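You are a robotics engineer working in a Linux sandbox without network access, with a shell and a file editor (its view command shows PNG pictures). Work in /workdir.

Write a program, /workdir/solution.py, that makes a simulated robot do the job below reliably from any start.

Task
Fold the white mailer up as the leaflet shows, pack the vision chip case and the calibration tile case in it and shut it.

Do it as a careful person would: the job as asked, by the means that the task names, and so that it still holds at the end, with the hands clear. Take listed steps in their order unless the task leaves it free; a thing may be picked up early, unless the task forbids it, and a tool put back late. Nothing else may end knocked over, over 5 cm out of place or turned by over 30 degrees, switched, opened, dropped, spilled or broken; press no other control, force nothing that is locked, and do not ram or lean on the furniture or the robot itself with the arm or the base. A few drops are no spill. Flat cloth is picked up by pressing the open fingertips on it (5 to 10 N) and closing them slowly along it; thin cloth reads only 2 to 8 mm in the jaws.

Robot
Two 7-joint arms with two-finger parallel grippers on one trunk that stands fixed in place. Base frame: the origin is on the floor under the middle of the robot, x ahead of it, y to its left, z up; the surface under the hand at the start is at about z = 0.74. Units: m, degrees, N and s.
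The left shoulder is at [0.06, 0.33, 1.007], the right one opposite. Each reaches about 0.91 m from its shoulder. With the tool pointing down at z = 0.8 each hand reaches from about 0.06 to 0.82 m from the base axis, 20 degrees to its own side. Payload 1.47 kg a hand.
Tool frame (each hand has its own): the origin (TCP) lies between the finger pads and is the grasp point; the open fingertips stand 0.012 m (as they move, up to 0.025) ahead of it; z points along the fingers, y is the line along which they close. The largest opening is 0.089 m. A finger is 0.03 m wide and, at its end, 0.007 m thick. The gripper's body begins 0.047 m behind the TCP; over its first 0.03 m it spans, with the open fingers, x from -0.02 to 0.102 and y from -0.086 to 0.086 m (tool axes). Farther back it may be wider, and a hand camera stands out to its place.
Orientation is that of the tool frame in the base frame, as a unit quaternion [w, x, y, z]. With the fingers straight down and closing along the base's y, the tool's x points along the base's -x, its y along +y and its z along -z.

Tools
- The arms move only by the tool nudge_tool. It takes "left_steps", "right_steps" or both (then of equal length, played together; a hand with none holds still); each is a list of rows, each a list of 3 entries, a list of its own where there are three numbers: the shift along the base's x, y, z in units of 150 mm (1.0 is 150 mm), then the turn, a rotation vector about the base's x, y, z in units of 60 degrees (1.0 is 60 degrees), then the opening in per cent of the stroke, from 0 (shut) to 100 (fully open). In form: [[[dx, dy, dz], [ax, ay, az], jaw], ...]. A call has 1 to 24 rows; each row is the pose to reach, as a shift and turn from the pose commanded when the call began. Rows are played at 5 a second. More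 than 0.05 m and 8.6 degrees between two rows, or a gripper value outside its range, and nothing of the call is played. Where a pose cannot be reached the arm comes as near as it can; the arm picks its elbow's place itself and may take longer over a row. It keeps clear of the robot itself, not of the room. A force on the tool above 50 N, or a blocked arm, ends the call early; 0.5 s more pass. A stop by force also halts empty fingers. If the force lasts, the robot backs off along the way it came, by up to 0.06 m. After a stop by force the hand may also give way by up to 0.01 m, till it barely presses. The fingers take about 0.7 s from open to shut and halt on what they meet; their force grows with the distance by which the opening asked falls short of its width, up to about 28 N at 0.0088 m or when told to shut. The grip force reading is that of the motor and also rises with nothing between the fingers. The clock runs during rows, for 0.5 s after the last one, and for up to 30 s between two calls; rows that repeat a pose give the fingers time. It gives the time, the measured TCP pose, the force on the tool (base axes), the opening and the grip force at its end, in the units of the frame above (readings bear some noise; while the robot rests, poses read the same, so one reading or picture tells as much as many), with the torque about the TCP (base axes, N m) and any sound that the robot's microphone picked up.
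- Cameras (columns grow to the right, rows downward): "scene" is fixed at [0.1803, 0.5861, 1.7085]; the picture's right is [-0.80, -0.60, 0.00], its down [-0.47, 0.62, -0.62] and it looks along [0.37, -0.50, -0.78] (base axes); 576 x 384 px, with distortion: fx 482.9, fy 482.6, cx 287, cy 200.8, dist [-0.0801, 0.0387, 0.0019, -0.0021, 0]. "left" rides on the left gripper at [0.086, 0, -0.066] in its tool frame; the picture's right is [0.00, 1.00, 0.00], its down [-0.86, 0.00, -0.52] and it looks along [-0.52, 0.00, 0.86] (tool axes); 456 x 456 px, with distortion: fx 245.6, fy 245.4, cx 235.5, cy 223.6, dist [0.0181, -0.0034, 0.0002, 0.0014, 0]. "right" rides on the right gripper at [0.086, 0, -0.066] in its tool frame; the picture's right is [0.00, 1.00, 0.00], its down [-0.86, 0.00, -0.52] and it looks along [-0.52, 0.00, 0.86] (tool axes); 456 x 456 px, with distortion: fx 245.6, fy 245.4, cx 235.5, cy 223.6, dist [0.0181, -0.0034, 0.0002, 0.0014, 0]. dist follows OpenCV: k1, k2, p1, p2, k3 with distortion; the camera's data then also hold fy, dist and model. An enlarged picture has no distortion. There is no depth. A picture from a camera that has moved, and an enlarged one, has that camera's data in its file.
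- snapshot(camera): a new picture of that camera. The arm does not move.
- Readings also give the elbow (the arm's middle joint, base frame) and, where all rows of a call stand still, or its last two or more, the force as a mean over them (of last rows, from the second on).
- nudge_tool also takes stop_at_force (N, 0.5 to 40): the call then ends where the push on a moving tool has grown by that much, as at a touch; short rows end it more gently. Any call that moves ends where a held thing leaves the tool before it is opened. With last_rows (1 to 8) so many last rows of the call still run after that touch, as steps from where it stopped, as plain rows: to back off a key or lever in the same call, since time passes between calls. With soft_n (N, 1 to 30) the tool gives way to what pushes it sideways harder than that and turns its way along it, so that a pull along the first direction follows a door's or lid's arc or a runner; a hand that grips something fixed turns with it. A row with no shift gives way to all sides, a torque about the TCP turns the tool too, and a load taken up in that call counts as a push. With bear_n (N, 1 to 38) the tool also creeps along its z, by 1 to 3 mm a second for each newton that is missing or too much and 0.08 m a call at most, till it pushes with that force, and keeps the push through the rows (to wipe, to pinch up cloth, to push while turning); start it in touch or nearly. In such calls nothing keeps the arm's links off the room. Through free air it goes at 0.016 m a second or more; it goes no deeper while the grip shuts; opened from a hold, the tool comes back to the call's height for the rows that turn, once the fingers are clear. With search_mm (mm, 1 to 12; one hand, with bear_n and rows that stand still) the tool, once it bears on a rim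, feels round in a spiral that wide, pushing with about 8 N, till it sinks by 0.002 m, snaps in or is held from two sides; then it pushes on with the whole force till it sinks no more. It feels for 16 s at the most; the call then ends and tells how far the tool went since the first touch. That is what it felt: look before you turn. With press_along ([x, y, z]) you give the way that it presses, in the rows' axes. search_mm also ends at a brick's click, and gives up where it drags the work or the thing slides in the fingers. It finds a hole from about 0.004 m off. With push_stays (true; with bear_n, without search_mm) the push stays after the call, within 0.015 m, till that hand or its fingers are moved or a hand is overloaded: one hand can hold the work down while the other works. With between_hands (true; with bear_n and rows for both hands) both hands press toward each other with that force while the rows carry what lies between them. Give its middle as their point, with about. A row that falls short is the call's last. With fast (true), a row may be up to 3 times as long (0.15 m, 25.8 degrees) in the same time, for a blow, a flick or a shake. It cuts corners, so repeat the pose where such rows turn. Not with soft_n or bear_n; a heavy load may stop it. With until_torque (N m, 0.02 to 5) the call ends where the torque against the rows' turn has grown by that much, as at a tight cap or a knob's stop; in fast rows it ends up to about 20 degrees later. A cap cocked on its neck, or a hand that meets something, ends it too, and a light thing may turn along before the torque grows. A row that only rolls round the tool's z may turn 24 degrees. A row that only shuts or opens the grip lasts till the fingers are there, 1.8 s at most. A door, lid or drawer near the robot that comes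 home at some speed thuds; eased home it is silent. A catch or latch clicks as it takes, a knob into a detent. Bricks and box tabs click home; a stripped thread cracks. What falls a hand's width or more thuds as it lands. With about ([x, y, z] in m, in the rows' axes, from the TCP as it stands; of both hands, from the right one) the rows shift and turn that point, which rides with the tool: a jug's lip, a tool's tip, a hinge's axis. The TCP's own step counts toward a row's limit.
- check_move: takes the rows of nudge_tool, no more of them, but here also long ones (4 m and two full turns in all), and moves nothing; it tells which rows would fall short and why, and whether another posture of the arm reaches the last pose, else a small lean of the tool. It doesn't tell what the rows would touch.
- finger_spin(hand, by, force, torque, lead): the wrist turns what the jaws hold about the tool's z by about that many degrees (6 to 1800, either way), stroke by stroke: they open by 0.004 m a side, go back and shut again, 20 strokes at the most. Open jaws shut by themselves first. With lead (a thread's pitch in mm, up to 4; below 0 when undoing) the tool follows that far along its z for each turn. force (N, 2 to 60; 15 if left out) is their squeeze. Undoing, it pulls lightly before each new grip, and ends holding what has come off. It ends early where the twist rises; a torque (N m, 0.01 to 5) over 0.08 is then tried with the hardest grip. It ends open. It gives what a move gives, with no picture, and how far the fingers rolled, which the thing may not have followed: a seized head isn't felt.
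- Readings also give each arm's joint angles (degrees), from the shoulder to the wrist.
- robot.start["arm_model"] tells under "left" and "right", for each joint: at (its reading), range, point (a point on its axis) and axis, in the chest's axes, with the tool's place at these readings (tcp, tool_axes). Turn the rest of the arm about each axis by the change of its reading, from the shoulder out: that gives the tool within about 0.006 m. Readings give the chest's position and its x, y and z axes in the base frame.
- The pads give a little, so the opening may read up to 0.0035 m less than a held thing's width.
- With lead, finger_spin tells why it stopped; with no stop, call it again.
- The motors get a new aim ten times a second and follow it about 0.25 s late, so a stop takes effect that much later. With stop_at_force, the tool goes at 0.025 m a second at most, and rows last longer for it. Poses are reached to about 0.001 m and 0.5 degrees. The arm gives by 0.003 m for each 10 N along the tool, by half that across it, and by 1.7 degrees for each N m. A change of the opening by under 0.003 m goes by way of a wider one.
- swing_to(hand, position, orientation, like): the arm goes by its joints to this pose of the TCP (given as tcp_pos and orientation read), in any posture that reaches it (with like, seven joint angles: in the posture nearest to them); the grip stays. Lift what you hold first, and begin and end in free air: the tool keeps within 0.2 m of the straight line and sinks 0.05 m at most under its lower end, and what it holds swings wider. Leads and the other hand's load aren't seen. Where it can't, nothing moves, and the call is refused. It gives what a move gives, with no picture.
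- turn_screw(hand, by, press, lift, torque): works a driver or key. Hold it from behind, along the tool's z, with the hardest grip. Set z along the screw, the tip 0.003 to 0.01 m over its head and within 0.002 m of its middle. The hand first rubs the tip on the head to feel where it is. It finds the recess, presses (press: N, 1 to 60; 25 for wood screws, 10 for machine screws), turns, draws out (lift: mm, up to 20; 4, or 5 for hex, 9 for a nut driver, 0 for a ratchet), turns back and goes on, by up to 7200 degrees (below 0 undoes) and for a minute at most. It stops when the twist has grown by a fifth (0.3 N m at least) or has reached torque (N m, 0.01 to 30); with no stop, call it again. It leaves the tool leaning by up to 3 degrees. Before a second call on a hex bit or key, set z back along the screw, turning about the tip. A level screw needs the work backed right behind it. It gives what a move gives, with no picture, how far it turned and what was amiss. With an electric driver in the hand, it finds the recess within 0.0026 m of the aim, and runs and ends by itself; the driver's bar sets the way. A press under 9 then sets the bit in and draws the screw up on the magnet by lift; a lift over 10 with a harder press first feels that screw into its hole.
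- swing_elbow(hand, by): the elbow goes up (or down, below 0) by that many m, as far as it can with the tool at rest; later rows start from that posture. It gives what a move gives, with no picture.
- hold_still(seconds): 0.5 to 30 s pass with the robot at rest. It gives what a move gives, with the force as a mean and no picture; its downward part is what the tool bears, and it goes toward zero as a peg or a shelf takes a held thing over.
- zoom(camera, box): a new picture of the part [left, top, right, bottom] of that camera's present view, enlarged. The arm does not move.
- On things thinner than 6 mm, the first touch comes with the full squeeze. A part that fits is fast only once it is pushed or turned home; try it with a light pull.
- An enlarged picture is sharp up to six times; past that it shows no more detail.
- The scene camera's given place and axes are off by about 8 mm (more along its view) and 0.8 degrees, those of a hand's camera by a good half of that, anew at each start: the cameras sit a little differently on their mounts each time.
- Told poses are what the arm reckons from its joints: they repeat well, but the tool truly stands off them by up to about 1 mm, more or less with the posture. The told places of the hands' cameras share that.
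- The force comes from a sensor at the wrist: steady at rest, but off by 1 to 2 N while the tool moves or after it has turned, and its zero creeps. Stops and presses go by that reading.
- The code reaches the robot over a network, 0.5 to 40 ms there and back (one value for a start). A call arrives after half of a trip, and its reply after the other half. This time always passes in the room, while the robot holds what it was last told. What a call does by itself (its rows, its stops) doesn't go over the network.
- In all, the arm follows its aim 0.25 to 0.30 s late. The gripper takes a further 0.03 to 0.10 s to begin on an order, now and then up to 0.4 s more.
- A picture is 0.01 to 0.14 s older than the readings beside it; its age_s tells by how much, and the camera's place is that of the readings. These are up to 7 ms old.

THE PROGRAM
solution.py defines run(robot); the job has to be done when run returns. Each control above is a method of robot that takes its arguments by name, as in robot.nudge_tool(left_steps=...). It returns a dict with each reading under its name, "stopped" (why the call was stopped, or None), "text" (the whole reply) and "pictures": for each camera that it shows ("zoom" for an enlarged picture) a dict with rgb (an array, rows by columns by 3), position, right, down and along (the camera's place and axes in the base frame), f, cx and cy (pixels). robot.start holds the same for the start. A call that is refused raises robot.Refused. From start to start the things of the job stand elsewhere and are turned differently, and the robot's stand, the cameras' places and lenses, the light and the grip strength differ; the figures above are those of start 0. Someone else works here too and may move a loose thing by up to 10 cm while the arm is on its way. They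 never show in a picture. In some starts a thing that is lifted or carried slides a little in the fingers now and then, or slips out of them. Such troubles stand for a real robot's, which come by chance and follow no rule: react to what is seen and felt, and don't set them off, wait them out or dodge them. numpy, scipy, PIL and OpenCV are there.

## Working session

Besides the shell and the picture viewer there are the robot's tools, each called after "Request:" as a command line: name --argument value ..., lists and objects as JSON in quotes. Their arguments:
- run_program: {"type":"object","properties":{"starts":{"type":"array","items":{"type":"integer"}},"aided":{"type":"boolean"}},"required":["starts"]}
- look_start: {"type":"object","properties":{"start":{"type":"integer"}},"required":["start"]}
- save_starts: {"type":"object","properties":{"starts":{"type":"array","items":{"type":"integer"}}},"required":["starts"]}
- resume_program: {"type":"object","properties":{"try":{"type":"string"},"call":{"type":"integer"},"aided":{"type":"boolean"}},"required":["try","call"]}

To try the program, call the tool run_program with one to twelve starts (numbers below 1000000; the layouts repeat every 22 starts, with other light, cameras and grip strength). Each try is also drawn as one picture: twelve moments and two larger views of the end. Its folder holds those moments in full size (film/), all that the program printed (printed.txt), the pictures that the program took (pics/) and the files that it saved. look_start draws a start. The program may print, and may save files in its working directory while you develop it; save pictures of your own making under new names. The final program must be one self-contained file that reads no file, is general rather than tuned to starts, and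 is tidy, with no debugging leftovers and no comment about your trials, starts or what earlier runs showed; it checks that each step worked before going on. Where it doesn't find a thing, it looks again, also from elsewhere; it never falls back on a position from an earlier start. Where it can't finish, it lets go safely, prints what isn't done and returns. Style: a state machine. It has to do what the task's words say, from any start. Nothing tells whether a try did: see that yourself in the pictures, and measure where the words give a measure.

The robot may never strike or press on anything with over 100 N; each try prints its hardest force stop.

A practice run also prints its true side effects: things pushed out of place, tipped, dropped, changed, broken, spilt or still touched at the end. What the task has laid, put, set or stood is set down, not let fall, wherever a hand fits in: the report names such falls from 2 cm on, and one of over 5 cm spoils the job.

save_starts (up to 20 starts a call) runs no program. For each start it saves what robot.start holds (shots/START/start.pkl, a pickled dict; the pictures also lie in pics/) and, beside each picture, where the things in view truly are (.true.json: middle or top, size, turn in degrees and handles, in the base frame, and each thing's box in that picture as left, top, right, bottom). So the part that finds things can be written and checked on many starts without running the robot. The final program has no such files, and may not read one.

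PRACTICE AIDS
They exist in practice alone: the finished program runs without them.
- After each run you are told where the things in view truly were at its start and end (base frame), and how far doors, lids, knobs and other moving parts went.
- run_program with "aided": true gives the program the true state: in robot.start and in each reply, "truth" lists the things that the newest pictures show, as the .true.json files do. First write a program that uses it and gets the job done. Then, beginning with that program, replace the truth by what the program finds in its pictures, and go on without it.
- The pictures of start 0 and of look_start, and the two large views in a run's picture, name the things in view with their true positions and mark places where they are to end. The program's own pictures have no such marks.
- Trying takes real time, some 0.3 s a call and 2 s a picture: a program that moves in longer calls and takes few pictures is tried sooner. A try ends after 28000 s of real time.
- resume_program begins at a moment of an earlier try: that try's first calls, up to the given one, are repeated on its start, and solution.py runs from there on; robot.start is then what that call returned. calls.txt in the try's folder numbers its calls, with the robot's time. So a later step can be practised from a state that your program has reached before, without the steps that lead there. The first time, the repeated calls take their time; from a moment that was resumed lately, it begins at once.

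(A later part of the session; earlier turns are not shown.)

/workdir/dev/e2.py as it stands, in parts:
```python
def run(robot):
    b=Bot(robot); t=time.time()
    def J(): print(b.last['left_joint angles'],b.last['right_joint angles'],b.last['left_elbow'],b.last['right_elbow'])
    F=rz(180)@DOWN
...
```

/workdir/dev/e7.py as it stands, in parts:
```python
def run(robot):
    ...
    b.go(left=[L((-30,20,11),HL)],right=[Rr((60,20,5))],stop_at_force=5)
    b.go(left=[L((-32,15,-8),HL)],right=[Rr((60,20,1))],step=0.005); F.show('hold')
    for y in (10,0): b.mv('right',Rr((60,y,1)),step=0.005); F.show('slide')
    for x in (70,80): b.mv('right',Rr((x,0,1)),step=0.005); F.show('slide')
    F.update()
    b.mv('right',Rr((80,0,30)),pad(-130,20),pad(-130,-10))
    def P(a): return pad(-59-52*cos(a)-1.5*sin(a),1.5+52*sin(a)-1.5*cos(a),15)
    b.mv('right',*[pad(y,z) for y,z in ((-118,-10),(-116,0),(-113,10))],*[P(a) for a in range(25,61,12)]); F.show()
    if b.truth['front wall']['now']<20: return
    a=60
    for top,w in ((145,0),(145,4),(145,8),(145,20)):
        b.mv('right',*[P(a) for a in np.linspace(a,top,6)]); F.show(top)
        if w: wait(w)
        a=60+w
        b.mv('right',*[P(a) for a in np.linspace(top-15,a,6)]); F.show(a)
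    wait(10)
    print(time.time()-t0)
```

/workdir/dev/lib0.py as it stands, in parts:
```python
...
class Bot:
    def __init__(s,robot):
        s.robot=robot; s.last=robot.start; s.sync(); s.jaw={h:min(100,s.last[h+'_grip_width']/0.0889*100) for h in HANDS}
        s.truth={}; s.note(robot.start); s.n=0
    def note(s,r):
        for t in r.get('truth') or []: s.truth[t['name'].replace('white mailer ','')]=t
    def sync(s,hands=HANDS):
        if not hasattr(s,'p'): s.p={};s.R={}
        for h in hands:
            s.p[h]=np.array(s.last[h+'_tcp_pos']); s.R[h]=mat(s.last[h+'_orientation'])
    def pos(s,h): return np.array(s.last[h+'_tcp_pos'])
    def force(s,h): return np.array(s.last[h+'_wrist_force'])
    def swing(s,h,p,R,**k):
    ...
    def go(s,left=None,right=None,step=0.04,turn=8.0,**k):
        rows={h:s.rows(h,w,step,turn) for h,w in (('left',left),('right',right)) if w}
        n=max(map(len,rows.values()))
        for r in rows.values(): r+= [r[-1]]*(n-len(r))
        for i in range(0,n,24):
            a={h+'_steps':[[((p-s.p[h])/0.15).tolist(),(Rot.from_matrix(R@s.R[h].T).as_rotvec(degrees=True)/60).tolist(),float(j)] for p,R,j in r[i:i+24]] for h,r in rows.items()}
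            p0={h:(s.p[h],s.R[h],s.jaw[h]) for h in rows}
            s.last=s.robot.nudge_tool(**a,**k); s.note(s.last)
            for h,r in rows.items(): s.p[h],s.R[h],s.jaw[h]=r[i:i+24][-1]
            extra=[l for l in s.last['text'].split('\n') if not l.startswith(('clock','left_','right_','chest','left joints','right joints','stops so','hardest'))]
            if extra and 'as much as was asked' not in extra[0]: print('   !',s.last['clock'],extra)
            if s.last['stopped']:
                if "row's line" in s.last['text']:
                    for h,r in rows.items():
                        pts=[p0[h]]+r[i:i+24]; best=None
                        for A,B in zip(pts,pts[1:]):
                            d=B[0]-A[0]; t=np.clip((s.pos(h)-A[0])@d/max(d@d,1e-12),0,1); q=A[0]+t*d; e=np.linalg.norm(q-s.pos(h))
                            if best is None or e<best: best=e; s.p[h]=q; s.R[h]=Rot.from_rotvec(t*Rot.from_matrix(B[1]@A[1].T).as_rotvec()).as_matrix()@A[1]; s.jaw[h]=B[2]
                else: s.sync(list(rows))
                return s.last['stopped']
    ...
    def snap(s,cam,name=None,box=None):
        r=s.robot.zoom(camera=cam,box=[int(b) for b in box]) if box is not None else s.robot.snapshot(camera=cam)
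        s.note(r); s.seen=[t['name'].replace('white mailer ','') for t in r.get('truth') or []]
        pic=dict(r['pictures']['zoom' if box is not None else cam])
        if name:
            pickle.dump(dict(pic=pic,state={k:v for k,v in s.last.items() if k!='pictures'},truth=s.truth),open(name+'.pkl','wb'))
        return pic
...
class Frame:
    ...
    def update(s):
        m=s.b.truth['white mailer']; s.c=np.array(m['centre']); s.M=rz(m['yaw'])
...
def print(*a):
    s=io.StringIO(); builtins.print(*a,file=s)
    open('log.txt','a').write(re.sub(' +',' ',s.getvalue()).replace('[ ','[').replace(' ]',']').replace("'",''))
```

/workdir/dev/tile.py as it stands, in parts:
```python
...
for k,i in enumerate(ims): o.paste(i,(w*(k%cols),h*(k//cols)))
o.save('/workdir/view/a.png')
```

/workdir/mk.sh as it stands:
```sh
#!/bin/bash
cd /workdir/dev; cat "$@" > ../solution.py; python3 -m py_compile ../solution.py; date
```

```bash
cd /workdir; cat > dev/p0_base.py <<'E'
"""Folds a roll-end mailer from its flat blank, packs two cases in it and shuts it.

Lengths are in mm and angles in degrees. The mailer's frame lies on the table under the middle of
its floor, with x to its right side wall and y to its lid. It is folded with its front to the robot.
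"""
from collections import namedtuple

import cv2
import numpy as np
from scipy.spatial.transform import Rotation

# ---------------------------------------------------------------- geometry

LEFT, RIGHT = -1, 1
HAND = {LEFT: "left", RIGHT: "right"}
TABLE_Z = 740.0
STROKE = 88.9

Pose = namedtuple("Pose", "p R jaw")


def vec(*values):
    return np.array(values, float)


def sin(angle):
    return np.sin(np.radians(angle))


def cos(angle):
    return np.cos(np.radians(angle))


def wrap(angle, period=360.0):
    return (angle + period / 2) % period - period / 2


def rx(a):
    return np.array([[1, 0, 0], [0, cos(a), -sin(a)], [0, sin(a), cos(a)]])


def ry(a):
    return np.array([[cos(a), 0, sin(a)], [0, 1, 0], [-sin(a), 0, cos(a)]])


def rz(a):
    return np.array([[cos(a), -sin(a), 0], [sin(a), cos(a), 0], [0, 0, 1]])


def turn_between(start, end):
    return Rotation.from_matrix(end @ start.T).as_rotvec(degrees=True)


def blend(a, b, share):
    turn = Rotation.from_rotvec(share * turn_between(a.R, b.R), degrees=True).as_matrix()
    return Pose(a.p + share * (b.p - a.p), turn @ a.R, a.jaw + share * (b.jaw - a.jaw))


def down(heading=0.0):
    """The tool pointing straight down, with its camera on the side of this heading."""
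    return rz(heading) @ np.diag([1.0, -1.0, -1.0])


def tip_reach(jaw):
    """How far the fingertips stand ahead of the TCP: they swing on 55 mm links."""
    return np.sqrt(55.0 ** 2 - (jaw / 2 - 9.5) ** 2) - 29.9 - 0.5 * jaw / STROKE


def tip_pose(point, R, jaw=0.0, finger=0):
    """The pose with the middle of the fingertips, or one pad's end (finger = +-1), at a point."""
    return Pose(np.asarray(point, float) - R @ vec(0, finger * jaw / 2, tip_reach(jaw)), R, jaw)


class Frame:
    """A place and heading on the table."""

    def __init__(self, x, y, yaw):
        self.x, self.y, self.yaw = float(x), float(y), float(wrap(yaw))
        self.origin, self.R = vec(x, y, TABLE_Z), rz(yaw)

    def world(self, points):
        return np.asarray(points, float) @ self.R.T + self.origin

    def local(self, points):
        return (np.asarray(points, float) - self.origin) @ self.R

    def pose(self, side, point, R, jaw=0.0, finger=0):
        """A tip_pose given for the right half of this frame, mirrored for the left."""
        local = tip_pose(point, R, jaw, finger)
        mirror = np.diag([side, 1.0, 1.0])
        return Pose(self.world(mirror @ local.p), self.R @ mirror @ R @ np.diag([1.0, side, 1.0]), jaw)


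class Trouble(Exception):
    """A step did not work."""


# ---------------------------------------------------------------- arms

class Arms:
    """Moves the hands through poses and keeps track of what was last commanded."""

    def __init__(self, robot):
        self.robot = robot
        self.reply = robot.start
        self.aim = {side: self.measured(side) for side in HAND}
        self.heard = ""

    def measured(self, side):
        name = HAND[side]
        w, x, y, z = self.reply[name + "_orientation"]
        return Pose(1000 * vec(*self.reply[name + "_tcp_pos"]), Rotation.from_quat([x, y, z, w]).as_matrix(),
                    min(STROKE, 1000 * self.reply[name + "_grip_width"]))

    def tip(self, side, finger=0):
        p, R, jaw = self.measured(side)
        return p + R @ vec(0, finger * jaw / 2, tip_reach(jaw))

    def force(self, side):
        return vec(*self.reply[HAND[side] + "_wrist_force"])

    def take(self, reply):
        self.reply = reply
        self.heard += reply["text"]

    def wait(self, seconds):
        self.take(self.robot.hold_still(seconds=seconds))

    def swing(self, side, pose, like):
        x, y, z, w = Rotation.from_matrix(pose.R).as_quat().tolist()
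        self.take(self.robot.swing_to(hand=HAND[side], position=(pose.p / 1000).tolist(),
                                      orientation=[w, x, y, z], like=[float(a) for a in like]))
        self.aim[side] = pose._replace(jaw=self.aim[side].jaw)
        if self.reply["stopped"]:
            self.aim[side] = self.measured(side)
            raise Trouble(f"the {HAND[side]} arm was stopped: {self.reply['stopped']}")

    def go(self, side, *path, **options):
        return self.move({side: path}, **options)

    def move(self, paths, step=40.0, turn=8.0, touch=None):
        """Plays the hands' paths together, in rows of at most this step and turn.

        With touch (N) it ends at a touch and tells whether there was one.
        """
        rows = self.rows(paths, step, turn)
        options = {"stop_at_force": touch} if touch else {}
        for first in range(0, len(rows), 24):
            part = rows[first:first + 24]
            steps = {HAND[side] + "_steps": [self.relative(side, row[side]) for row in part] for side in paths}
            self.take(self.robot.nudge_tool(**steps, **options))
            if not self.reply["stopped"]:
                self.aim.update(part[-1])
            elif touch and "as much as was asked" in self.reply["text"]:
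                for side in paths:
                    self.aim[side] = self.nearest_on(side, [self.aim[side]] + [row[side] for row in part])
                return True
            else:
                self.aim = {side: self.measured(side)._replace(jaw=self.aim[side].jaw) for side in HAND}
                raise Trouble(f"a move was stopped: {self.reply['stopped']}")
        return False

    def rows(self, paths, step, turn):
        rows, last = [], {side: self.aim[side] for side in paths}
        for index in range(max(len(path) for path in paths.values())):
            goal = {side: path[min(index, len(path) - 1)] for side, path in paths.items()}
            need = max(max(np.linalg.norm(goal[side].p - last[side].p) / step,
                           np.linalg.norm(turn_between(last[side].R, goal[side].R)) / turn) for side in paths)
            count = max(1, int(np.ceil(need - 1e-6)))
            rows += [{side: blend(last[side], goal[side], i / count) for side in paths} for i in range(1, count + 1)]
            last = goal
        return rows

    def relative(self, side, pose):
        start = self.aim[side]
        return [((pose.p - start.p) / 150).tolist(), (turn_between(start.R, pose.R) / 60).tolist(),
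                float(np.clip(100 * pose.jaw / STROKE, 0, 100))]

    def nearest_on(self, side, path):
        here = self.measured(side).p
        near = []
        for a, b in zip(path, path[1:]):
            along = b.p - a.p
            near.append(blend(a, b, np.clip((here - a.p) @ along / max(along @ along, 1e-9), 0, 1)))
        return min(near, key=lambda pose: np.linalg.norm(pose.p - here))


# ---------------------------------------------------------------- the mailer's shape

CARD = 3.0
Panel = namedtuple("Panel", "parent pivot axis outline")


def blank_panels():
    """Each panel of the flat blank: its parent, a point and the direction of its crease, its outline."""
    def whole(half):
        return half + [(-x, y) for x, y in reversed(half)]

    ear = [(100, 62.2), (150, 62.2), (153.8, 66.2), (153.8, 102), (129, 116), (100, 118)]
    panels = {
        "floor": (None, (0, 0), (1, 0), whole([(103.2, -59), (103.2, 59)])),
        "front": ("floor", (0, -59), (-1, 0), whole([(100.7, -120), (100.7, -59)])),
        "back": ("floor", (0, 59), (1, 0), whole([(100.7, 59), (100.7, 120)])),
        "lid": ("back", (0, 120), (1, 0), whole([(92.5, 120), (92.5, 235)])),
        "tuck": ("lid", (0, 235), (1, 0),
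                 whole([(87, 235), (87, 267), (85.5, 276), (81, 283), (74, 287.5), (65, 289)])),
    }
    for side, name in HAND.items():
        half = {
            "front ear": ("front", 100, [(x, -y) for x, y in reversed(ear)]),
            "back ear": ("back", 100, ear),
            "outer": ("floor", 103.2, [(103.2, -60.5), (164.4, -60.5), (164.4, 60.5), (103.2, 60.5)]),
            "top": (name + " outer", 164.4, [(164.4, -56), (171, -56), (171, 56), (164.4, 56)]),
            "inner": (name + " top", 171, [(171, -56), (229.2, -53), (229.2, 53), (171, 56)]),
            "wing": ("lid", 92, [(92, 122.5), (100, 124), (109, 128), (118, 134.5), (126, 143), (134, 155),
                                 (143, 171.5), (143, 210), (92, 228)]),
        }
        for part, (parent, crease, outline) in half.items():
            panels[f"{name} {part}"] = (parent, (side * crease, 0), (0, -side),
                                        [(side * x, y) for x, y in outline][::side])
    return {name: Panel(parent, vec(*pivot, CARD / 2), vec(*axis, 0), vec(*[(x, y, CARD / 2) for x, y in outline]))
            for name, (parent, pivot, axis, outline) in panels.items()}


PANELS = blank_panels()


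E
cat > dev/sim.py <<'E'
"""My own rough MuJoCo stand-in (from measurements), for designing motions."""
import sys,pickle,time,numpy as np,mujoco,cv2
sys.path.insert(0,'/workdir/dev')
from p0_base import *
from scipy.spatial import ConvexHull
ARM=pickle.load(open('/workdir/shots/0/start.pkl','rb'))['arm_model']
S=lambda a:' '.join(f'{x:.6g}' for x in np.ravel(a))
def wq(R): q=Rotation.from_matrix(R).as_quat(); return [q[3],q[0],q[1],q[2]]
def rot(a,t):
    K=np.array([[0,-a[2],a[1]],[a[2],0,-a[0]],[-a[1],a[0],0]]); return np.eye(3)+np.sin(t)*K+(1-np.cos(t))*K@K
for a in ARM.values():
    a['P']=np.array(a['point'])+[0,0,1.007]; a['A']=np.array(a['axis']); a['A']/=np.linalg.norm(a['A'],axis=1)[:,None]
    a['T']=np.array(a['tcp'])+[0,0,1.007]; a['R']=Rotation.from_matrix(np.array(a['tool_axes']).T).as_matrix(); a['q0']=np.radians(a['at']); a['lim']=np.radians(a['range'])
def fk(h,q):
    a=ARM[h];R=np.eye(3);t=np.zeros(3);P=[];A=[]
    for i in range(7):
        p=R@a['P'][i]+t;ax=R@a['A'][i];P.append(p);A.append(ax);r=rot(ax,q[i]-a['q0'][i]);R=r@R;t=r@(t-p)+p
    T=R@a['T']+t;P=np.array(P);A=np.array(A)
    return T,R@a['R'],np.vstack([np.cross(A,T-P).T,A.T]),P
def ik(h,q,p,R,n=12):
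    q=q.copy();lim=ARM[h]['lim']
    for i in range(n):
        T,Q,J,_=fk(h,q); e=np.r_[p-T,Rotation.from_matrix(R@Q.T).as_rotvec()]
        if i and np.linalg.norm(e)<2e-5: break
        Ji=J.T@np.linalg.inv(J@J.T+np.eye(6)*(1e-5+1e-2*min(1,np.linalg.norm(e))))
        dq=Ji@e
        if i==0: dq+=(np.eye(7)-Ji@J)@(-0.1*q*[0,0,1,0,0,0,0])
        q=np.clip(q+dq/max(1,abs(dq).max()/.3),lim[:,0],lim[:,1])
    return q,np.linalg.norm(e)
TN={'front':'front wall','back':'back wall','lid':'lid','tuck':'tuck flap'}
for s_ in ('left','right'):
    for k,v in {'front ear':'front ear','back ear':'back ear','outer':'outer wall','top':'wall top','inner':'inner wall','wing':'lid wing'}.items(): TN[f'{s_} {k}']=f'{s_} {v}'
WID={'front':201,'back':201,'lid':185,'tuck':174,'ear':56,'outer':118,'top':112,'inner':112,'wing':105}
def build(edge,yc,cases):
    A=[];W=[];EQ=[];ACT=[]
    def mesh(n,v): A.append(f'<mesh name="{n}" vertex="{S(np.array(v)/1000)}"/>')
    mesh('palm',[(x,y*s,z) for z,xs,y in ((-46,(-15,24),36),(-54,(-21,29),50),(-105,(-31,36),49),(-152,(-37,37),36)) for x in xs for s in (1,-1)])
    for s in (1,-1): mesh(f'fin{s}',[(x*t,y*s,24.3-z) for x,y,z in ((13,1,1),(13,6.3,1.5),(15,6.3,4),(8,12.8,9),(15,1,39),(15,6.3,39),(9,31,58),(9,20,66),(9,5,48)) for t in (1,-1)])
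    ys=np.linspace(0,44.45,20); pc=np.polyfit(ys/1000,(tip_reach(2*ys)-24.3)/1000,4)[::-1]
    for h,a in ARM.items():
        ct=2 if h=='left' else 4; c=f'contype="{ct}" conaffinity="{7-ct}"'; x=''
        for i in range(7):
            kp=[1500,1500,1000,1000,100,100,40][i]
            x+=f'<body name="{h}{i}" gravcomp="1"><inertial pos="{S(a["P"][i])}" mass=".3" diaginertia=".002 .002 .002"/><joint name="{h}{i}" pos="{S(a["P"][i])}" axis="{S(a["A"][i])}" ref="{a["q0"][i]}" armature=".05" damping="{kp*.06}"/>'
            ACT.append(f'<position name="{h}{i}" joint="{h}{i}" kp="{kp}"/>')
            if i in (1,3,5): x+=f'<geom name="{h} arm{i}" type="capsule" size=".043" fromto="{S(a["P"][i])} {S(a["P"][i+1] if i<5 else a["P"][6]+a["R"][:,2]*-.097)}" {c} rgba=".7 .8 1 1"/>'
        x+=f'''<body name="{h}tool" pos="{S(a["T"])}" quat="{S(wq(a["R"]))}" gravcomp="1"><site name="{h}tcp"/><inertial pos="0 0 -.1" mass=".5" diaginertia=".002 .002 .002"/>
        <geom name="{h} palm" type="mesh" mesh="palm" {c} rgba=".7 .8 1 1"/><geom name="{h} wrist" type="cylinder" size=".038 .04" pos="0 0 -.19" {c} rgba=".7 .8 1 1"/>
        <geom name="{h} box" type="box" size=".014 .017 .02" pos="-.04 0 -.098" {c} rgba=".3 .3 .3 1"/>
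        <geom name="{h} cam" type="box" size=".014 .016 .012" pos=".091 0 -.078" euler="0 -.54 0" {c} rgba=".6 .2 .2 1"/>
        <geom name="{h} mount" type="box" size=".028 .008 .004" pos=".058 0 -.10" euler="0 -.54 0" {c} rgba=".3 .3 .3 1"/>'''
        for s in (1,-1):
            x+=f'''<body name="{h}f{s}" gravcomp="1"><inertial pos="0 0 0" mass=".05" diaginertia="1e-5 1e-5 1e-5"/><joint name="{h}y{s}" type="slide" axis="0 {s} 0" range="0 .04445" limited="true" damping="60" armature="1"/><joint name="{h}z{s}" type="slide" axis="0 0 1" armature="2"/>
            <geom name="{h} pad{s}" type="box" size=".015 .002 .0195" pos="0 {.002*s} .0048" {c} friction=".85" rgba=".2 .5 .2 1"/><geom name="{h} fin{s}" type="mesh" mesh="fin{s}" {c} friction=".6" rgba=".3 .3 .3 1"/>
            <geom name="{h} link{s}" type="box" size=".007 .012 .008" pos="0 {.035*s} -.044" {c} rgba=".3 .3 .3 1"/></body>'''
            EQ.append(f'<joint joint1="{h}z{s}" joint2="{h}y{s}" polycoef="{S(pc)}" solref=".004 1" solimp=".99 .999 .001"/>')
        EQ.append(f'<joint joint1="{h}y1" joint2="{h}y-1" solref=".004 1" solimp=".99 .999 .001"/>')
        ACT.append(f'<position name="{h}g" joint="{h}y1" kp="12700" forcerange="-56 56" forcelimited="true"/>')
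        W.append(x+'</body>'*8)
    def panel(n):
        p=PANELS[n]; mesh(n,[v+[0,0,d] for v in p.outline for d in (-1.45,1.45)])
        w=WID.get(n.split()[-1],0)/200
        j='<freejoint name="floor"/>' if not p.parent else f'<joint name="{n}" pos="{S(p.pivot/1000)}" axis="{S(p.axis)}" armature="2e-5" damping="{.006*w}" frictionloss="{.015*w}" stiffness="{w}" solreffriction=".004 1" solimpfriction=".99 .999 .001"/>'
        col='.95 .95 .9' if n in('floor','lid') else '1 .8 .6' if 'ear' in n or 'wing' in n else '.8 1 .8' if 'inner' in n or n=='tuck' else '.9 .9 .7'
        site=f'<site name="{n}" pos="{np.sign(p.pivot[0])*.2322} 0 .0015"/>' if 'inner' in n else '<site name="left slot" pos="-.0966 0 .0015"/><site name="right slot" pos=".0966 0 .0015"/>' if n=='floor' else ''
        return f'<body name="{n}">{j}{site}<geom name="{n}" type="mesh" mesh="{n}" density="150" rgba="{col} 1"/>'+''.join(panel(k) for k,v in PANELS.items() if v.parent==n)+'</body>'
    W.append(panel('floor'))
    for h in ARM: EQ.append(f'<connect name="{h} latch" site1="{h} inner" site2="{h} slot" active="false" solref=".004 1" solimp=".99 .999 .001"/>')
    for n,(sz,(x,y,a)) in cases.items(): W.append(f'<body name="{n}" pos="{x/1000} {y/1000} .749" euler="0 0 {np.radians(a)}"><freejoint name="{n}"/><geom name="{n}" type="box" size="{S(np.array(sz)/2000)}" mass=".04" rgba=".2 .3 .9 1"/></body>')
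    return f'''<mujoco><compiler angle="radian"/><option timestep=".002" integrator="implicitfast" cone="elliptic" impratio="10"/><default><geom friction=".35" solref=".004 1" solimp=".98 .999 .0005"/></default>
    <asset>{''.join(A)}</asset><worldbody><geom name="table" type="box" size=".365 .6 .015" pos="{edge+.365} {yc} .725" rgba=".45 .33 .25 1"/>
    <geom name="backdrop" type="box" size=".005 .3 1" pos="{edge-.085} {yc-.92} 1" group="3"/><geom name="leaflet" type="box" size=".07 .21 .13" pos="{edge+.54} {yc-.05} .871" group="3"/>{''.join(W)}</worldbody><equality>{''.join(EQ)}</equality><actuator>{''.join(ACT)}</actuator></mujoco>'''
class Refused(Exception): pass
class Sim:
    Refused=Refused
    def __init__(s,x=520,y=0,yaw=-90,edge=440,yc=0,sets=None,latch=(),cases=None):
        cases=cases or {'vision chip case':((85,48,18),(650,400,53)),'calibration tile case':((70,52,18),(650,-380,135))}; s.cases=cases
        s.m=m=mujoco.MjModel.from_xml_string(build(edge/1000,yc/1000,cases)); s.d=d=mujoco.MjData(m); s.edge=edge
        d.joint('floor').qpos[:]=[x/1000,y/1000,.74,*wq(rz(yaw))]
        s.names=list(TN); s.ji=np.array([m.joint(n).id for n in s.names]); s.qi=m.jnt_qposadr[s.ji]; s.w=m.jnt_stiffness[s.ji].copy()
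        s.peak=np.zeros(16); s.set=np.zeros(16)
        for n,v in (sets or {}).items():
            for i,k in enumerate(s.names):
                if k==n or k.split(' ',1)[-1]==n:
                    v=v if isinstance(v,tuple) else (v,v); s.set[i]=v[1]; s.peak[i]=v[1]/.63+8; d.qpos[s.qi[i]]=np.radians(v[0])
        for h in latch: d.eq_active[m.equality(h+' latch').id]=1
        s.q={};s.cmd={};s.jaw={};s.g={};s.hits={};s.frames=[];s.msg=[];s.every=None;s.next=0;s.view=(-60,30,.55);s.span={h:[] for h in ARM}
        for h,a in ARM.items():
            s.q[h]=a['q0'].copy(); s.cmd[h]=(a['T'].copy(),a['R'].copy()); s.jaw[h]=s.g[h]=.04445
            for f in (1,-1): d.joint(f'{h}y{f}').qpos=.04445; d.joint(f'{h}z{f}').qpos=-.0123
        s.ai={h:m.actuator(h+'0').id for h in ARM}; s.gn=[m.geom(i).name for i in range(m.ngeom)]
        s.own=np.array([{2:0,4:1}.get(c,-1) for c in m.geom_contype])
        s.play(s.q,.2); s.start=s.reply(); s.start['arm_model']=ARM
    def angles(s): return dict(zip(s.names,np.degrees(s.d.qpos[s.qi])))
    def crease(s,dt):
        m,d=s.m,s.d; th=np.degrees(d.qpos[s.qi]); s.peak=np.maximum(s.peak,th)
        fast=.5*np.maximum(0,s.peak-11); s.set=np.maximum(s.set,fast); s.set+=np.maximum(0,.63*(th-8)*(th>12)-s.set)*dt/3.5
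        m.jnt_stiffness[s.ji]=s.w*np.interp(s.peak,[13,30,60],[.225,.225,.19])/np.radians(np.maximum(12,s.peak-fast)); m.qpos_spring[s.qi]=np.radians(s.set)
        for h in ARM:
            e=m.equality(h+' latch').id
            if not d.eq_active[e] and np.linalg.norm(d.site(h+' inner').xpos-d.site(h+' slot').xpos)<.002: d.eq_active[e]=1; s.msg.append('heard: a click')
    def forces(s):
        m,d=s.m,s.d;F=np.zeros((2,3));f=np.zeros(6)
        if d.ncon:
          G=d.contact.geom
          for i in np.nonzero((s.own[G]>=0).any(1))[0]:
            mujoco.mj_contactForce(m,d,i,f); w=d.contact.frame[i].reshape(3,3).T@f[:3]; a,b=G[i]
            if s.own[a]>=0: F[s.own[a]]-=w
            if s.own[b]>=0: F[s.own[b]]+=w
            if s.own[a]<0: a,b=b,a
            if not any(k in s.gn[a] for k in(' pad',' fin')) or s.own[b]>=0:
                k=(s.gn[a],s.gn[b]); o=s.hits.get(k,(round(d.time,1),0)); s.hits[k]=(o[0],max(o[1],round(float(f[0]),1)))
        return dict(zip(('left','right'),F))
    def play(s,q,T,stop=None):
        n=max(1,int(round(T/.02))); q0=dict(s.q)
        for i in range(1,n+1):
            for h in ARM:
                s.q[h]=q0[h]+(q.get(h,q0[h])-q0[h])*i/n; s.g[h]+=np.clip(s.jaw[h]-s.g[h],-.0013,.0013)
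                s.d.ctrl[s.ai[h]:s.ai[h]+8]=[*s.q[h],s.g[h]]
            s.crease(.02); mujoco.mj_step(s.m,s.d,10); F=s.forces()
            if s.every and s.d.time>=s.next: s.next=s.d.time+s.every; s.shot()
            if stop and stop(F): return True
    def reply(s,stopped=None):
        d=s.d;r={'stopped':stopped,'clock':round(d.time,1),'text':'\n'.join(s.msg+[stopped or ''])+'\n','pictures':{}};s.msg=[];F=s.forces()
        for h in ARM:
            t=d.site(h+'tcp'); r.update({h+'_tcp_pos':t.xpos.round(4).tolist(),h+'_orientation':wq(t.xmat.reshape(3,3)),h+'_wrist_force':F[h].round(1).tolist(),h+'_grip_width':round(float(d.joint(h+'y1').qpos[0]+d.joint(h+'y-1').qpos[0]),4),h+'_joint angles':np.degrees(s.q[h]).round(1).tolist(),h+'_grip_force':abs(float(d.actuator(h+'g').force[0]))/2})
            s.span[h].append(np.degrees(s.q[h]))
        def th(n,b):
            R=d.body(b).xmat.reshape(3,3); return dict(name=n,centre=d.body(b).xpos.round(4).tolist(),yaw=round(float(np.degrees(np.arctan2(R[1,0],R[0,0]))),1),tilt=round(float(np.degrees(np.arccos(min(1,R[2,2]))))))
        r['truth']=[th('white mailer','floor')]+[th(n,n) for n in s.cases]+[dict(name='white mailer '+TN[n],now=round(float(v),1)) for n,v in s.angles().items()]
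        return r
    def hold_still(s,seconds): s.play({},seconds); return s.reply()
    def swing_to(s,hand,position,orientation,like=None):
        w,x,y,z=orientation;R=Rotation.from_quat([x,y,z,w]).as_matrix();p=np.array(position)
        q,e=ik(hand,np.radians(like) if like is not None else s.q[hand],p,R,100)
        if e>1e-3: raise Refused('no way')
        s.play({hand:q},max(.5,abs(q-s.q[hand]).max()/1.0)); s.play({},.5); s.cmd[hand]=(p,R); return s.reply()
    def nudge_tool(s,left_steps=None,right_steps=None,stop_at_force=None):
        rows={h:r for h,r in (('left',left_steps),('right',right_steps)) if r}; c0=dict(s.cmd); F0=s.forces(); st=None
        for i in range(len(next(iter(rows.values())))):
            q={};T=.2
            for h,r in rows.items():
                p=c0[h][0]+np.array(r[i][0])*.15;R=Rotation.from_rotvec(np.array(r[i][1])*60,degrees=True).as_matrix()@c0[h][1]
                q[h],e=ik(h,s.q[h],p,R); dist=np.linalg.norm(p-s.cmd[h][0])
                if e>2e-3 and not any('reach' in x for x in s.msg): s.msg.append(f'{h} hand out of reach {e:.3f} {np.degrees(q[h]).round()}')
                j=r[i][2]*.0004445 if r[i][2]>0 else -.004
                if dist<1e-6 and np.allclose(R,s.cmd[h][1]): T=max(T,abs(j-s.jaw[h])/.065)
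                T=max(T,abs(q[h]-s.q[h]).max()/1.0,dist/.025 if stop_at_force else 0); s.cmd[h]=(p,R); s.jaw[h]=j
            if s.play(q,T,lambda F:any(np.linalg.norm(F[h]-F0[h])>(stop_at_force or 999) or np.linalg.norm(F[h])>50 for h in rows)):
                st="as much as was asked" if stop_at_force else 'force over 50 N'
                for h in rows: s.cmd[h]=fk(h,s.q[h])[:2]
                break
        s.play({},.5); return s.reply(st)
    def polys(s):
        m,d=s.m,s.d
        if not hasattr(s,'_p'):
            s._p={}
            for g in range(m.ngeom):
                if m.geom_group[g]==3: continue
                z=m.geom_size[g];t=m.geom_type[g];ring=[(np.cos(a),np.sin(a)) for a in np.arange(10)*np.pi/5]
                if t==7: i=m.geom_dataid[g]; v=m.mesh_vert[m.mesh_vertadr[i]:][:m.mesh_vertnum[i]].astype(float)
                elif t==6: v=np.array([(a,b,c) for a in(1,-1) for b in(1,-1) for c in (1,-1)])*z
                else: v=np.array([(a*z[0],b*z[0],c*z[1]) for a,b in ring for c in(1,-1)]+([(a*z[0]*.6,b*z[0]*.6,c*(z[1]+z[0]*.85)) for a,b in ring for c in(1,-1)] if t==3 else []))
                H=ConvexHull(v);f={}
                for sx,e in zip(H.simplices,H.equations): f.setdefault(tuple(e[:3].round(2)+0.),[e[:3],set()])[1].update(sx)
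                s._p[g]=[(n,v[list(i)]) for n,i in f.values()]
        for g,fs in s._p.items():
            R=d.geom_xmat[g].reshape(3,3)
            for n,v in fs: yield R@n,v@R.T+d.geom_xpos[g],m.geom_rgba[g,:3]
    def shot(s,view=None,W=400,H=330):
        az,el,dist=view or s.view; c=s.d.body('floor').xpos+[0,0,.08]; a=-rz(az-90)@vec(cos(el),0,sin(el)); o=c-a*2; r=np.cross(a,[0,0,1]);r/=np.linalg.norm(r);C=np.array([r,np.cross(a,r),a]);f=W*2/dist
        im=np.full((H,W,3),40,np.uint8);Z=np.full((H,W),9.);X,Y=np.meshgrid((np.arange(W)-W/2)/f,(np.arange(H)-H/2)/f)
        for n,v,col in s.polys():
            v=(v-o)@C.T;nc=C@n;k=nc@v[0]
            if k>=-1e-3: continue
            uv=cv2.convexHull(np.round((v[:,:2]/v[:,2:]*f+[W/2,H/2])*16).astype(np.int32)); lo=np.maximum(uv.min((0,1))//16,0);hi=np.minimum(uv.max((0,1))//16+2,[W,H])
            if (hi<=lo).any(): continue
            sl=np.s_[lo[1]:hi[1],lo[0]:hi[0]];M=np.zeros((hi[1]-lo[1],hi[0]-lo[0]),np.uint8);uv=(uv-lo*16).astype(np.int32);cv2.fillConvexPoly(M,uv,1,shift=4);cv2.polylines(M,[uv],True,2,shift=4)
            z=np.clip(k/(nc[0]*X[sl]+nc[1]*Y[sl]+nc[2]-1e-9),v[:,2].min(),v[:,2].max());ok=(M>0)&(z<Z[sl]);Z[sl][ok]=z[ok];cc=255*col*(.7+.3*n@[-.4,-.3,.85]);im[sl][ok]=cc;im[sl][ok&(M==2)]=cc*.6
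        cv2.putText(im,f'{s.d.time:.1f}',(3,12),0,.4,(255,255,0)); s.frames.append(im)
    def film(s,n=12,cols=4):
        F=[s.frames[int(i)] for i in np.linspace(0,len(s.frames)-1,min(n,len(s.frames)))]; F+=[F[0]*0]*(-len(F)%cols)
        cv2.imwrite('/workdir/view/a.png',np.vstack([np.hstack(F[i:i+cols]) for i in range(0,len(F),cols)])[...,::-1])
E
cat > dev/dbg.py <<'E'

# ---- development only
import io,re,time,pickle
np.set_printoptions(precision=1,suppress=True,linewidth=250)
TRUTH={}; LOG=[None]; CUR={}
SHORT={'front wall':'front','back wall':'back','lid':'lid','tuck flap':'tuck'}
for s_ in ('left','right'):
    for k_,v_ in {'front ear':'front ear','back ear':'back ear','outer':'outer wall','top':'wall top','inner':'inner wall','wing':'lid wing'}.items(): SHORT[f'{s_} {v_}']=f'{s_} {k_}'
def log(*a):
    s=io.StringIO(); print(*a,file=s); t=re.sub(' +',' ',s.getvalue()).replace('[ ','[').replace(' ]',']').replace("'",'').replace('. ',' ').replace('.]',']')
    if LOG[0]: print(t,end='')
    else: open('log.txt','a').write(t)
def note(r):
    for t in r.get('truth') or []:
        n=t['name'].replace('white mailer ',''); TRUTH[SHORT.get(n,n)]=dict(t,at=r.get('clock',CUR.get('clock')))
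    CUR['clock']=r.get('clock',CUR.get('clock'))
_take=Arms.take
def take(self,r):
    _take(self,r); note(r)
    e=[l for l in r['text'].split('\n') if l and not l.startswith(('clock','left_','right_','chest','left joints','right joints','stops so','hardest')) and 'as much as was asked' not in l and 'mean' not in l]
    if e: log('  !',r['clock'],[x[:150] for x in e])
Arms.take=take
def true_frame():
    m=TRUTH['white mailer']; return Frame(m['centre'][0]*1000,m['centre'][1]*1000,m['yaw'])
def show(tag='',*keys):
    A=CUR['arms']
    if 'white mailer' not in TRUTH:
        F=CUR['job'].box; log(tag,A.reply['clock'],*[f"{HAND[s][0]}{F.local(A.tip(s)).round()}w{A.measured(s).jaw:.0f} F{(A.force(s)@F.R).round(1)}" for s in HAND]); return
    F=true_frame(); m=TRUTH['white mailer']
    ang=' '.join((''.join(w[0] for w in n.split()) if ' ' in n else n)+f"={t['now']:.0f}"+('?' if t['at']!=CUR['clock'] else '') for n,t in sorted(TRUTH.items()) if 'now' in t and abs(t['now'])>1.5 and (not keys or any(k in n for k in keys)))
    log(tag,A.reply['clock'],*[f"{HAND[s][0]}{F.local(A.tip(s)).round()}w{A.measured(s).jaw:.0f} F{(A.force(s)@F.R).round(1)}" for s in HAND],f"@{F.x:.0f},{F.y:.0f},{F.yaw:.0f}"+(f" tilt{m['tilt']}" if m['tilt'] else '')+('?' if m['at']!=CUR['clock'] else ''),ang)
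E
cat > dev/p2_fold.py <<'E'
# ---------------------------------------------------------------- folding

def on_panel(angle, along, off=CARD / 2):
    """(outward, up) from a crease to a point on the outside of a panel that is raised by an angle."""
    return along * cos(angle) + off * sin(angle), along * sin(angle) - off * cos(angle)


class Folder:
    """The hand movements that fold the mailer, which lies in self.box."""

    SET_TIME = 5.0

    def __init__(self, arms):
        self.arms = arms
        self.box = None

    def ready(self):
        for side in (RIGHT, LEFT):
            self.arms.swing(side, Pose(vec(480, -side * 250, 1000), down(0), STROKE), [10, 0, 0, 100, 0, 80, 10])

    def hold_down(self, side, x, y, R, force=22.0):
        """Presses the floor onto the table with the shut fingertips."""
        arms = self.arms
        touch = CARD + 15 * abs(R[2, 0]) + 4 * abs(R[2, 1])
        arms.go(side, self.box.pose(side, (x, y, touch + 4), R))
        free = arms.force(side)
        pose = self.box.pose(side, (x, y, touch - force / 2.2), R)
        arms.go(side, pose._replace(p=pose.p - vec(0.2 * force, 0, 0)), step=5)
        return (arms.force(side) - free)[2]

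    def back_wall(self):
        arms, box = self.arms, self.box
        slant = rx(45) @ down()

        def lifter(angle, along, jaw=40.0):
            out, up = on_panel(angle, along)
            R = rx(np.interp(angle, [0, 20, 70, 100], [-5, -12, -12, 0])) @ ry(np.interp(angle, [3, 40], [0, 15])) \
                @ down(np.interp(angle, [5, 60], [-19.5, 0]))
            return box.pose(RIGHT, (112, 59 + out, 0.5 + up), R, jaw, -1)

        arms.move({LEFT: [box.pose(LEFT, (40, -35, 90), slant), box.pose(LEFT, (0, -35, 20), slant)],
                   RIGHT: [lifted(lifter(0, 170, 70), 80), lifted(lifter(0, 170, 70), 8)]})
        self.hold_down(LEFT, 0, -35, slant); show('hold')
        arms.go(RIGHT, lifter(0, 170, 70), lifter(0, 158, 70), step=3); show('edge')
        arms.go(RIGHT, lifter(2.5, 158, 70), step=3); show('up')
        arms.go(RIGHT, lifter(2.5, 167, 70), lifter(0, 167, 70), lifter(0, 158, 70), step=3); show('again')
        for a in (8, 16, 30, 50, 70, 90, 115, 140):
            arms.go(RIGHT, *[lifter(b, np.interp(b, [0, 30, 60, 100], [158, 157, 155, 145])) for b in np.linspace(getattr(self,'a',0), a, 4)[1:]], step=15); show(a); self.a=a
        arms.wait(self.SET_TIME)
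        arms.go(RIGHT, *[lifter(b, 145) for b in range(130, 69, -10)], lifted(lifter(70, 145), 40), step=25); show('rest')

    def front_wall(self):
        arms, box = self.arms, self.box
        slant = ry(25) @ down()

        def lifter(angle, along=50.0):
            out, up = on_panel(angle, along)
            return box.pose(RIGHT, (40, -59 - out, CARD / 2 + up), rx(15) @ down(), 34, 1)

        start = box.pose(RIGHT, (40, -132, 30), rx(15) @ down(), 70, 1)
        arms.move({LEFT: [lifted(arms.aim[LEFT], 30), box.pose(LEFT, (45, 0, 30), slant)],
                   RIGHT: [box.pose(RIGHT, (210, 110, 200), down(), 34), box.pose(RIGHT, (210, -60, 150), down(), 70)]})
        arms.go(RIGHT, lifted(start, 40), start)
        self.hold_down(LEFT, 45, 8, slant, 25); show('hold')
        arms.go(RIGHT, lifted(start, -38), lifter(-8, 58)._replace(), step=10); show('edge')
        arms.go(RIGHT, *[lifter(a, np.interp(a, [0, 30], [56, 50])) for a in range(0, 61, 10)]); show(60)
        arms.go(RIGHT, *[lifter(a) for a in range(70, 161, 10)]); show(160)
        arms.wait(self.SET_TIME)
        arms.go(RIGHT, *[lifter(a) for a in range(145, 69, -15)], lifted(lifter(70), 40)); show('rest')


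def lifted(pose, by):
    return pose._replace(p=pose.p + vec(0, 0, by))

E
cat > dev/loc.py <<'E'
import sys; sys.path.insert(0,'/workdir/dev')
import sim as SIM
for f_ in ('p0_base.py','p2_fold.py','dbg.py'): exec(compile(open('/workdir/dev/'+f_).read(),f_,'exec'))
LOG[0]=1
def begin(every=.5,**k):
    global T0
    T0=time.time(); r=SIM.Sim(**k); A=Arms(r); CUR['arms']=A; note(r.start); f=Folder(A); f.box=true_frame(); f.ready(); r.every=every; r.span={h:[] for h in r.span}; return r,A,f
def end(r,n=12):
    log('hits',r.hits,'real',round(time.time()-T0)); log({h:(np.min(v,0).round(),np.max(v,0).round()) for h,v in r.span.items()})
    if r.frames: r.film(n)
E
cat > /tmp/t.py <<'E'
exec(open('/workdir/dev/loc.py').read())
r,A,f=begin()
try:
    f.back_wall(); f.box=true_frame(); f.front_wall()
finally: end(r)
E
python3 /tmp/t.py
```

```text
 ! 11.7 [left hand out of reach 0.002 [2 -46 81 136 15 81 175]]
 ! 12.6 [left hand out of reach 0.611 [-60 -116 18 98 83 178 175]]
 ! 13.5 [left hand out of reach 0.775 [-38 -116 52 99 85 158 175]]
 ! 14.6 [left hand out of reach 0.788 [-34 -116 61 97 84 152 175]]
hold 14.6 l[-158 31 36]w-1 F[0 0 0] r[42 192 10]w70 F[0 0 0] @141,4,25 tilt27 front=45 lfe=-2 li=-4 lo=93 lt=157 rbe=38 ro=78
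edge 16.5 l[-173 48 36]w-1 F[0 0 0] r[30 186 2]w70 F[0 0 0] @160,6,29 tilt31 front=45 lfe=-2 li=-4 lo=93 lt=157 rbe=38 ro=77
up 17.6 l[-181 59 36]w-1 F[0 0 0] r[28 189 9]w70 F[0 0 0] @170,7,31 tilt33 front=45 lfe=-2 li=-4 lo=93 lt=157 rbe=38 ro=77
again 19.9 l[-195 83 36]w-1 F[0 0 0] r[23 196 2]w70 F[0 0 0] @192,10,36 tilt37 front=45 lfe=-2 li=-5 lo=93 lt=157 rbe=38 ro=77
8 21.2 l[-202 99 36]w-1 F[0 0 0] r[34 207 24]w40 F[0 0 0] @205,12,38 tilt39 front=45 lfe=-2 li=-5 lo=93 lt=157 rbe=38 ro=77
16 22.3 l[-206 113 36]w-1 F[0 0 0] r[31 207 46]w40 F[0 0 0] @215,14,41 tilt41 front=45 lfe=-2 li=-5 lo=93 lt=157 rbe=38 ro=77
30 23.4 l[-210 127 36]w-1 F[0 0 0] r[22 199 82]w40 F[0 0 0] @225,16,43 tilt43 front=45 lfe=-2 li=-5 lo=93 lt=157 rbe=38 ro=77
50 25.1 l[-213 151 36]w-1 F[0 0 0] r[-1 180 123]w40 F[0 0 0] @241,18,47 tilt45 front=45 lfe=-2 li=-5 lo=93 lt=157 rbe=38 ro=77
70 26.8 l[-214 176 36]w-1 F[0 0 0] r[-37 159 147]w40 F[0 0 0] @256,22,51 tilt48 front=45 lfe=-2 li=-5 lo=93 lt=157 rbe=38 ro=77
90 28.5 l[-210 203 36]w-1 F[0 0 0] r[-79 143 149]w40 F[0 0 0] @271,25,56 tilt50 front=45 lfe=-2 li=-5 lo=93 lt=157 rbe=38 ro=77
115 30.2 l[-204 230 36]w-1 F[0 0 0] r[-132 130 133]w40 F[0 0 0] @286,28,60 tilt52 front=45 lfe=-2 li=-5 lo=93 lt=157 rbe=38 ro=77
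140 31.9 l[-192 258 36]w-1 F[0 0 0] r[-175 132 95]w40 F[0 0 0] @300,32,65 tilt55 front=45 lfe=-2 li=-5 lo=93 lt=157 rbe=38 ro=77
rest 40.6 l[-52 389 36]w-1 F[0 0 0] r[61 256 180]w40 F[0 0 0] @368,51,95 tilt63 front=45 lfe=-2 li=-5 lo=93 lt=157 rbe=38 ro=77
 ! 45.9 [left hand out of reach 0.803 [-32 -116 65 97 84 150 175]]
 ! 46.8 [left hand out of reach 1.608 [-66 -116 62 114 84 126 175]]
 ! 48.2 [force over 50 N]
hits {(left arm1, right box): (11.0, 17.1), (left arm5, right arm3): (47.7, 60.5)} real 3
{left: (array([-69., -116., 15., 93., 83., 123., 175]), array([-32., -116., 65., 115., 85., 178., 175])), right: (array([43., -28., -1., 49., -14., 43., -52]), array([78., 52., 21., 162., 17., 79., 115]))}WARNING: Nan, Inf or huge value in QACC at DOF 26. The simulation is unstable. Time = 0.0220.

Traceback (most recent call last):
  File "/tmp/t.py", line 4, in <module>
    f.back_wall(); f.box=true_frame(); f.front_wall()
                                       ~~~~~~~~~~~~^^
  File "p2_fold.py", line 63, in front_wall
  File "p0_base.py", line 139, in go
  File "p0_base.py", line 160, in move
Trouble: a move was stopped: force over 50 N
```

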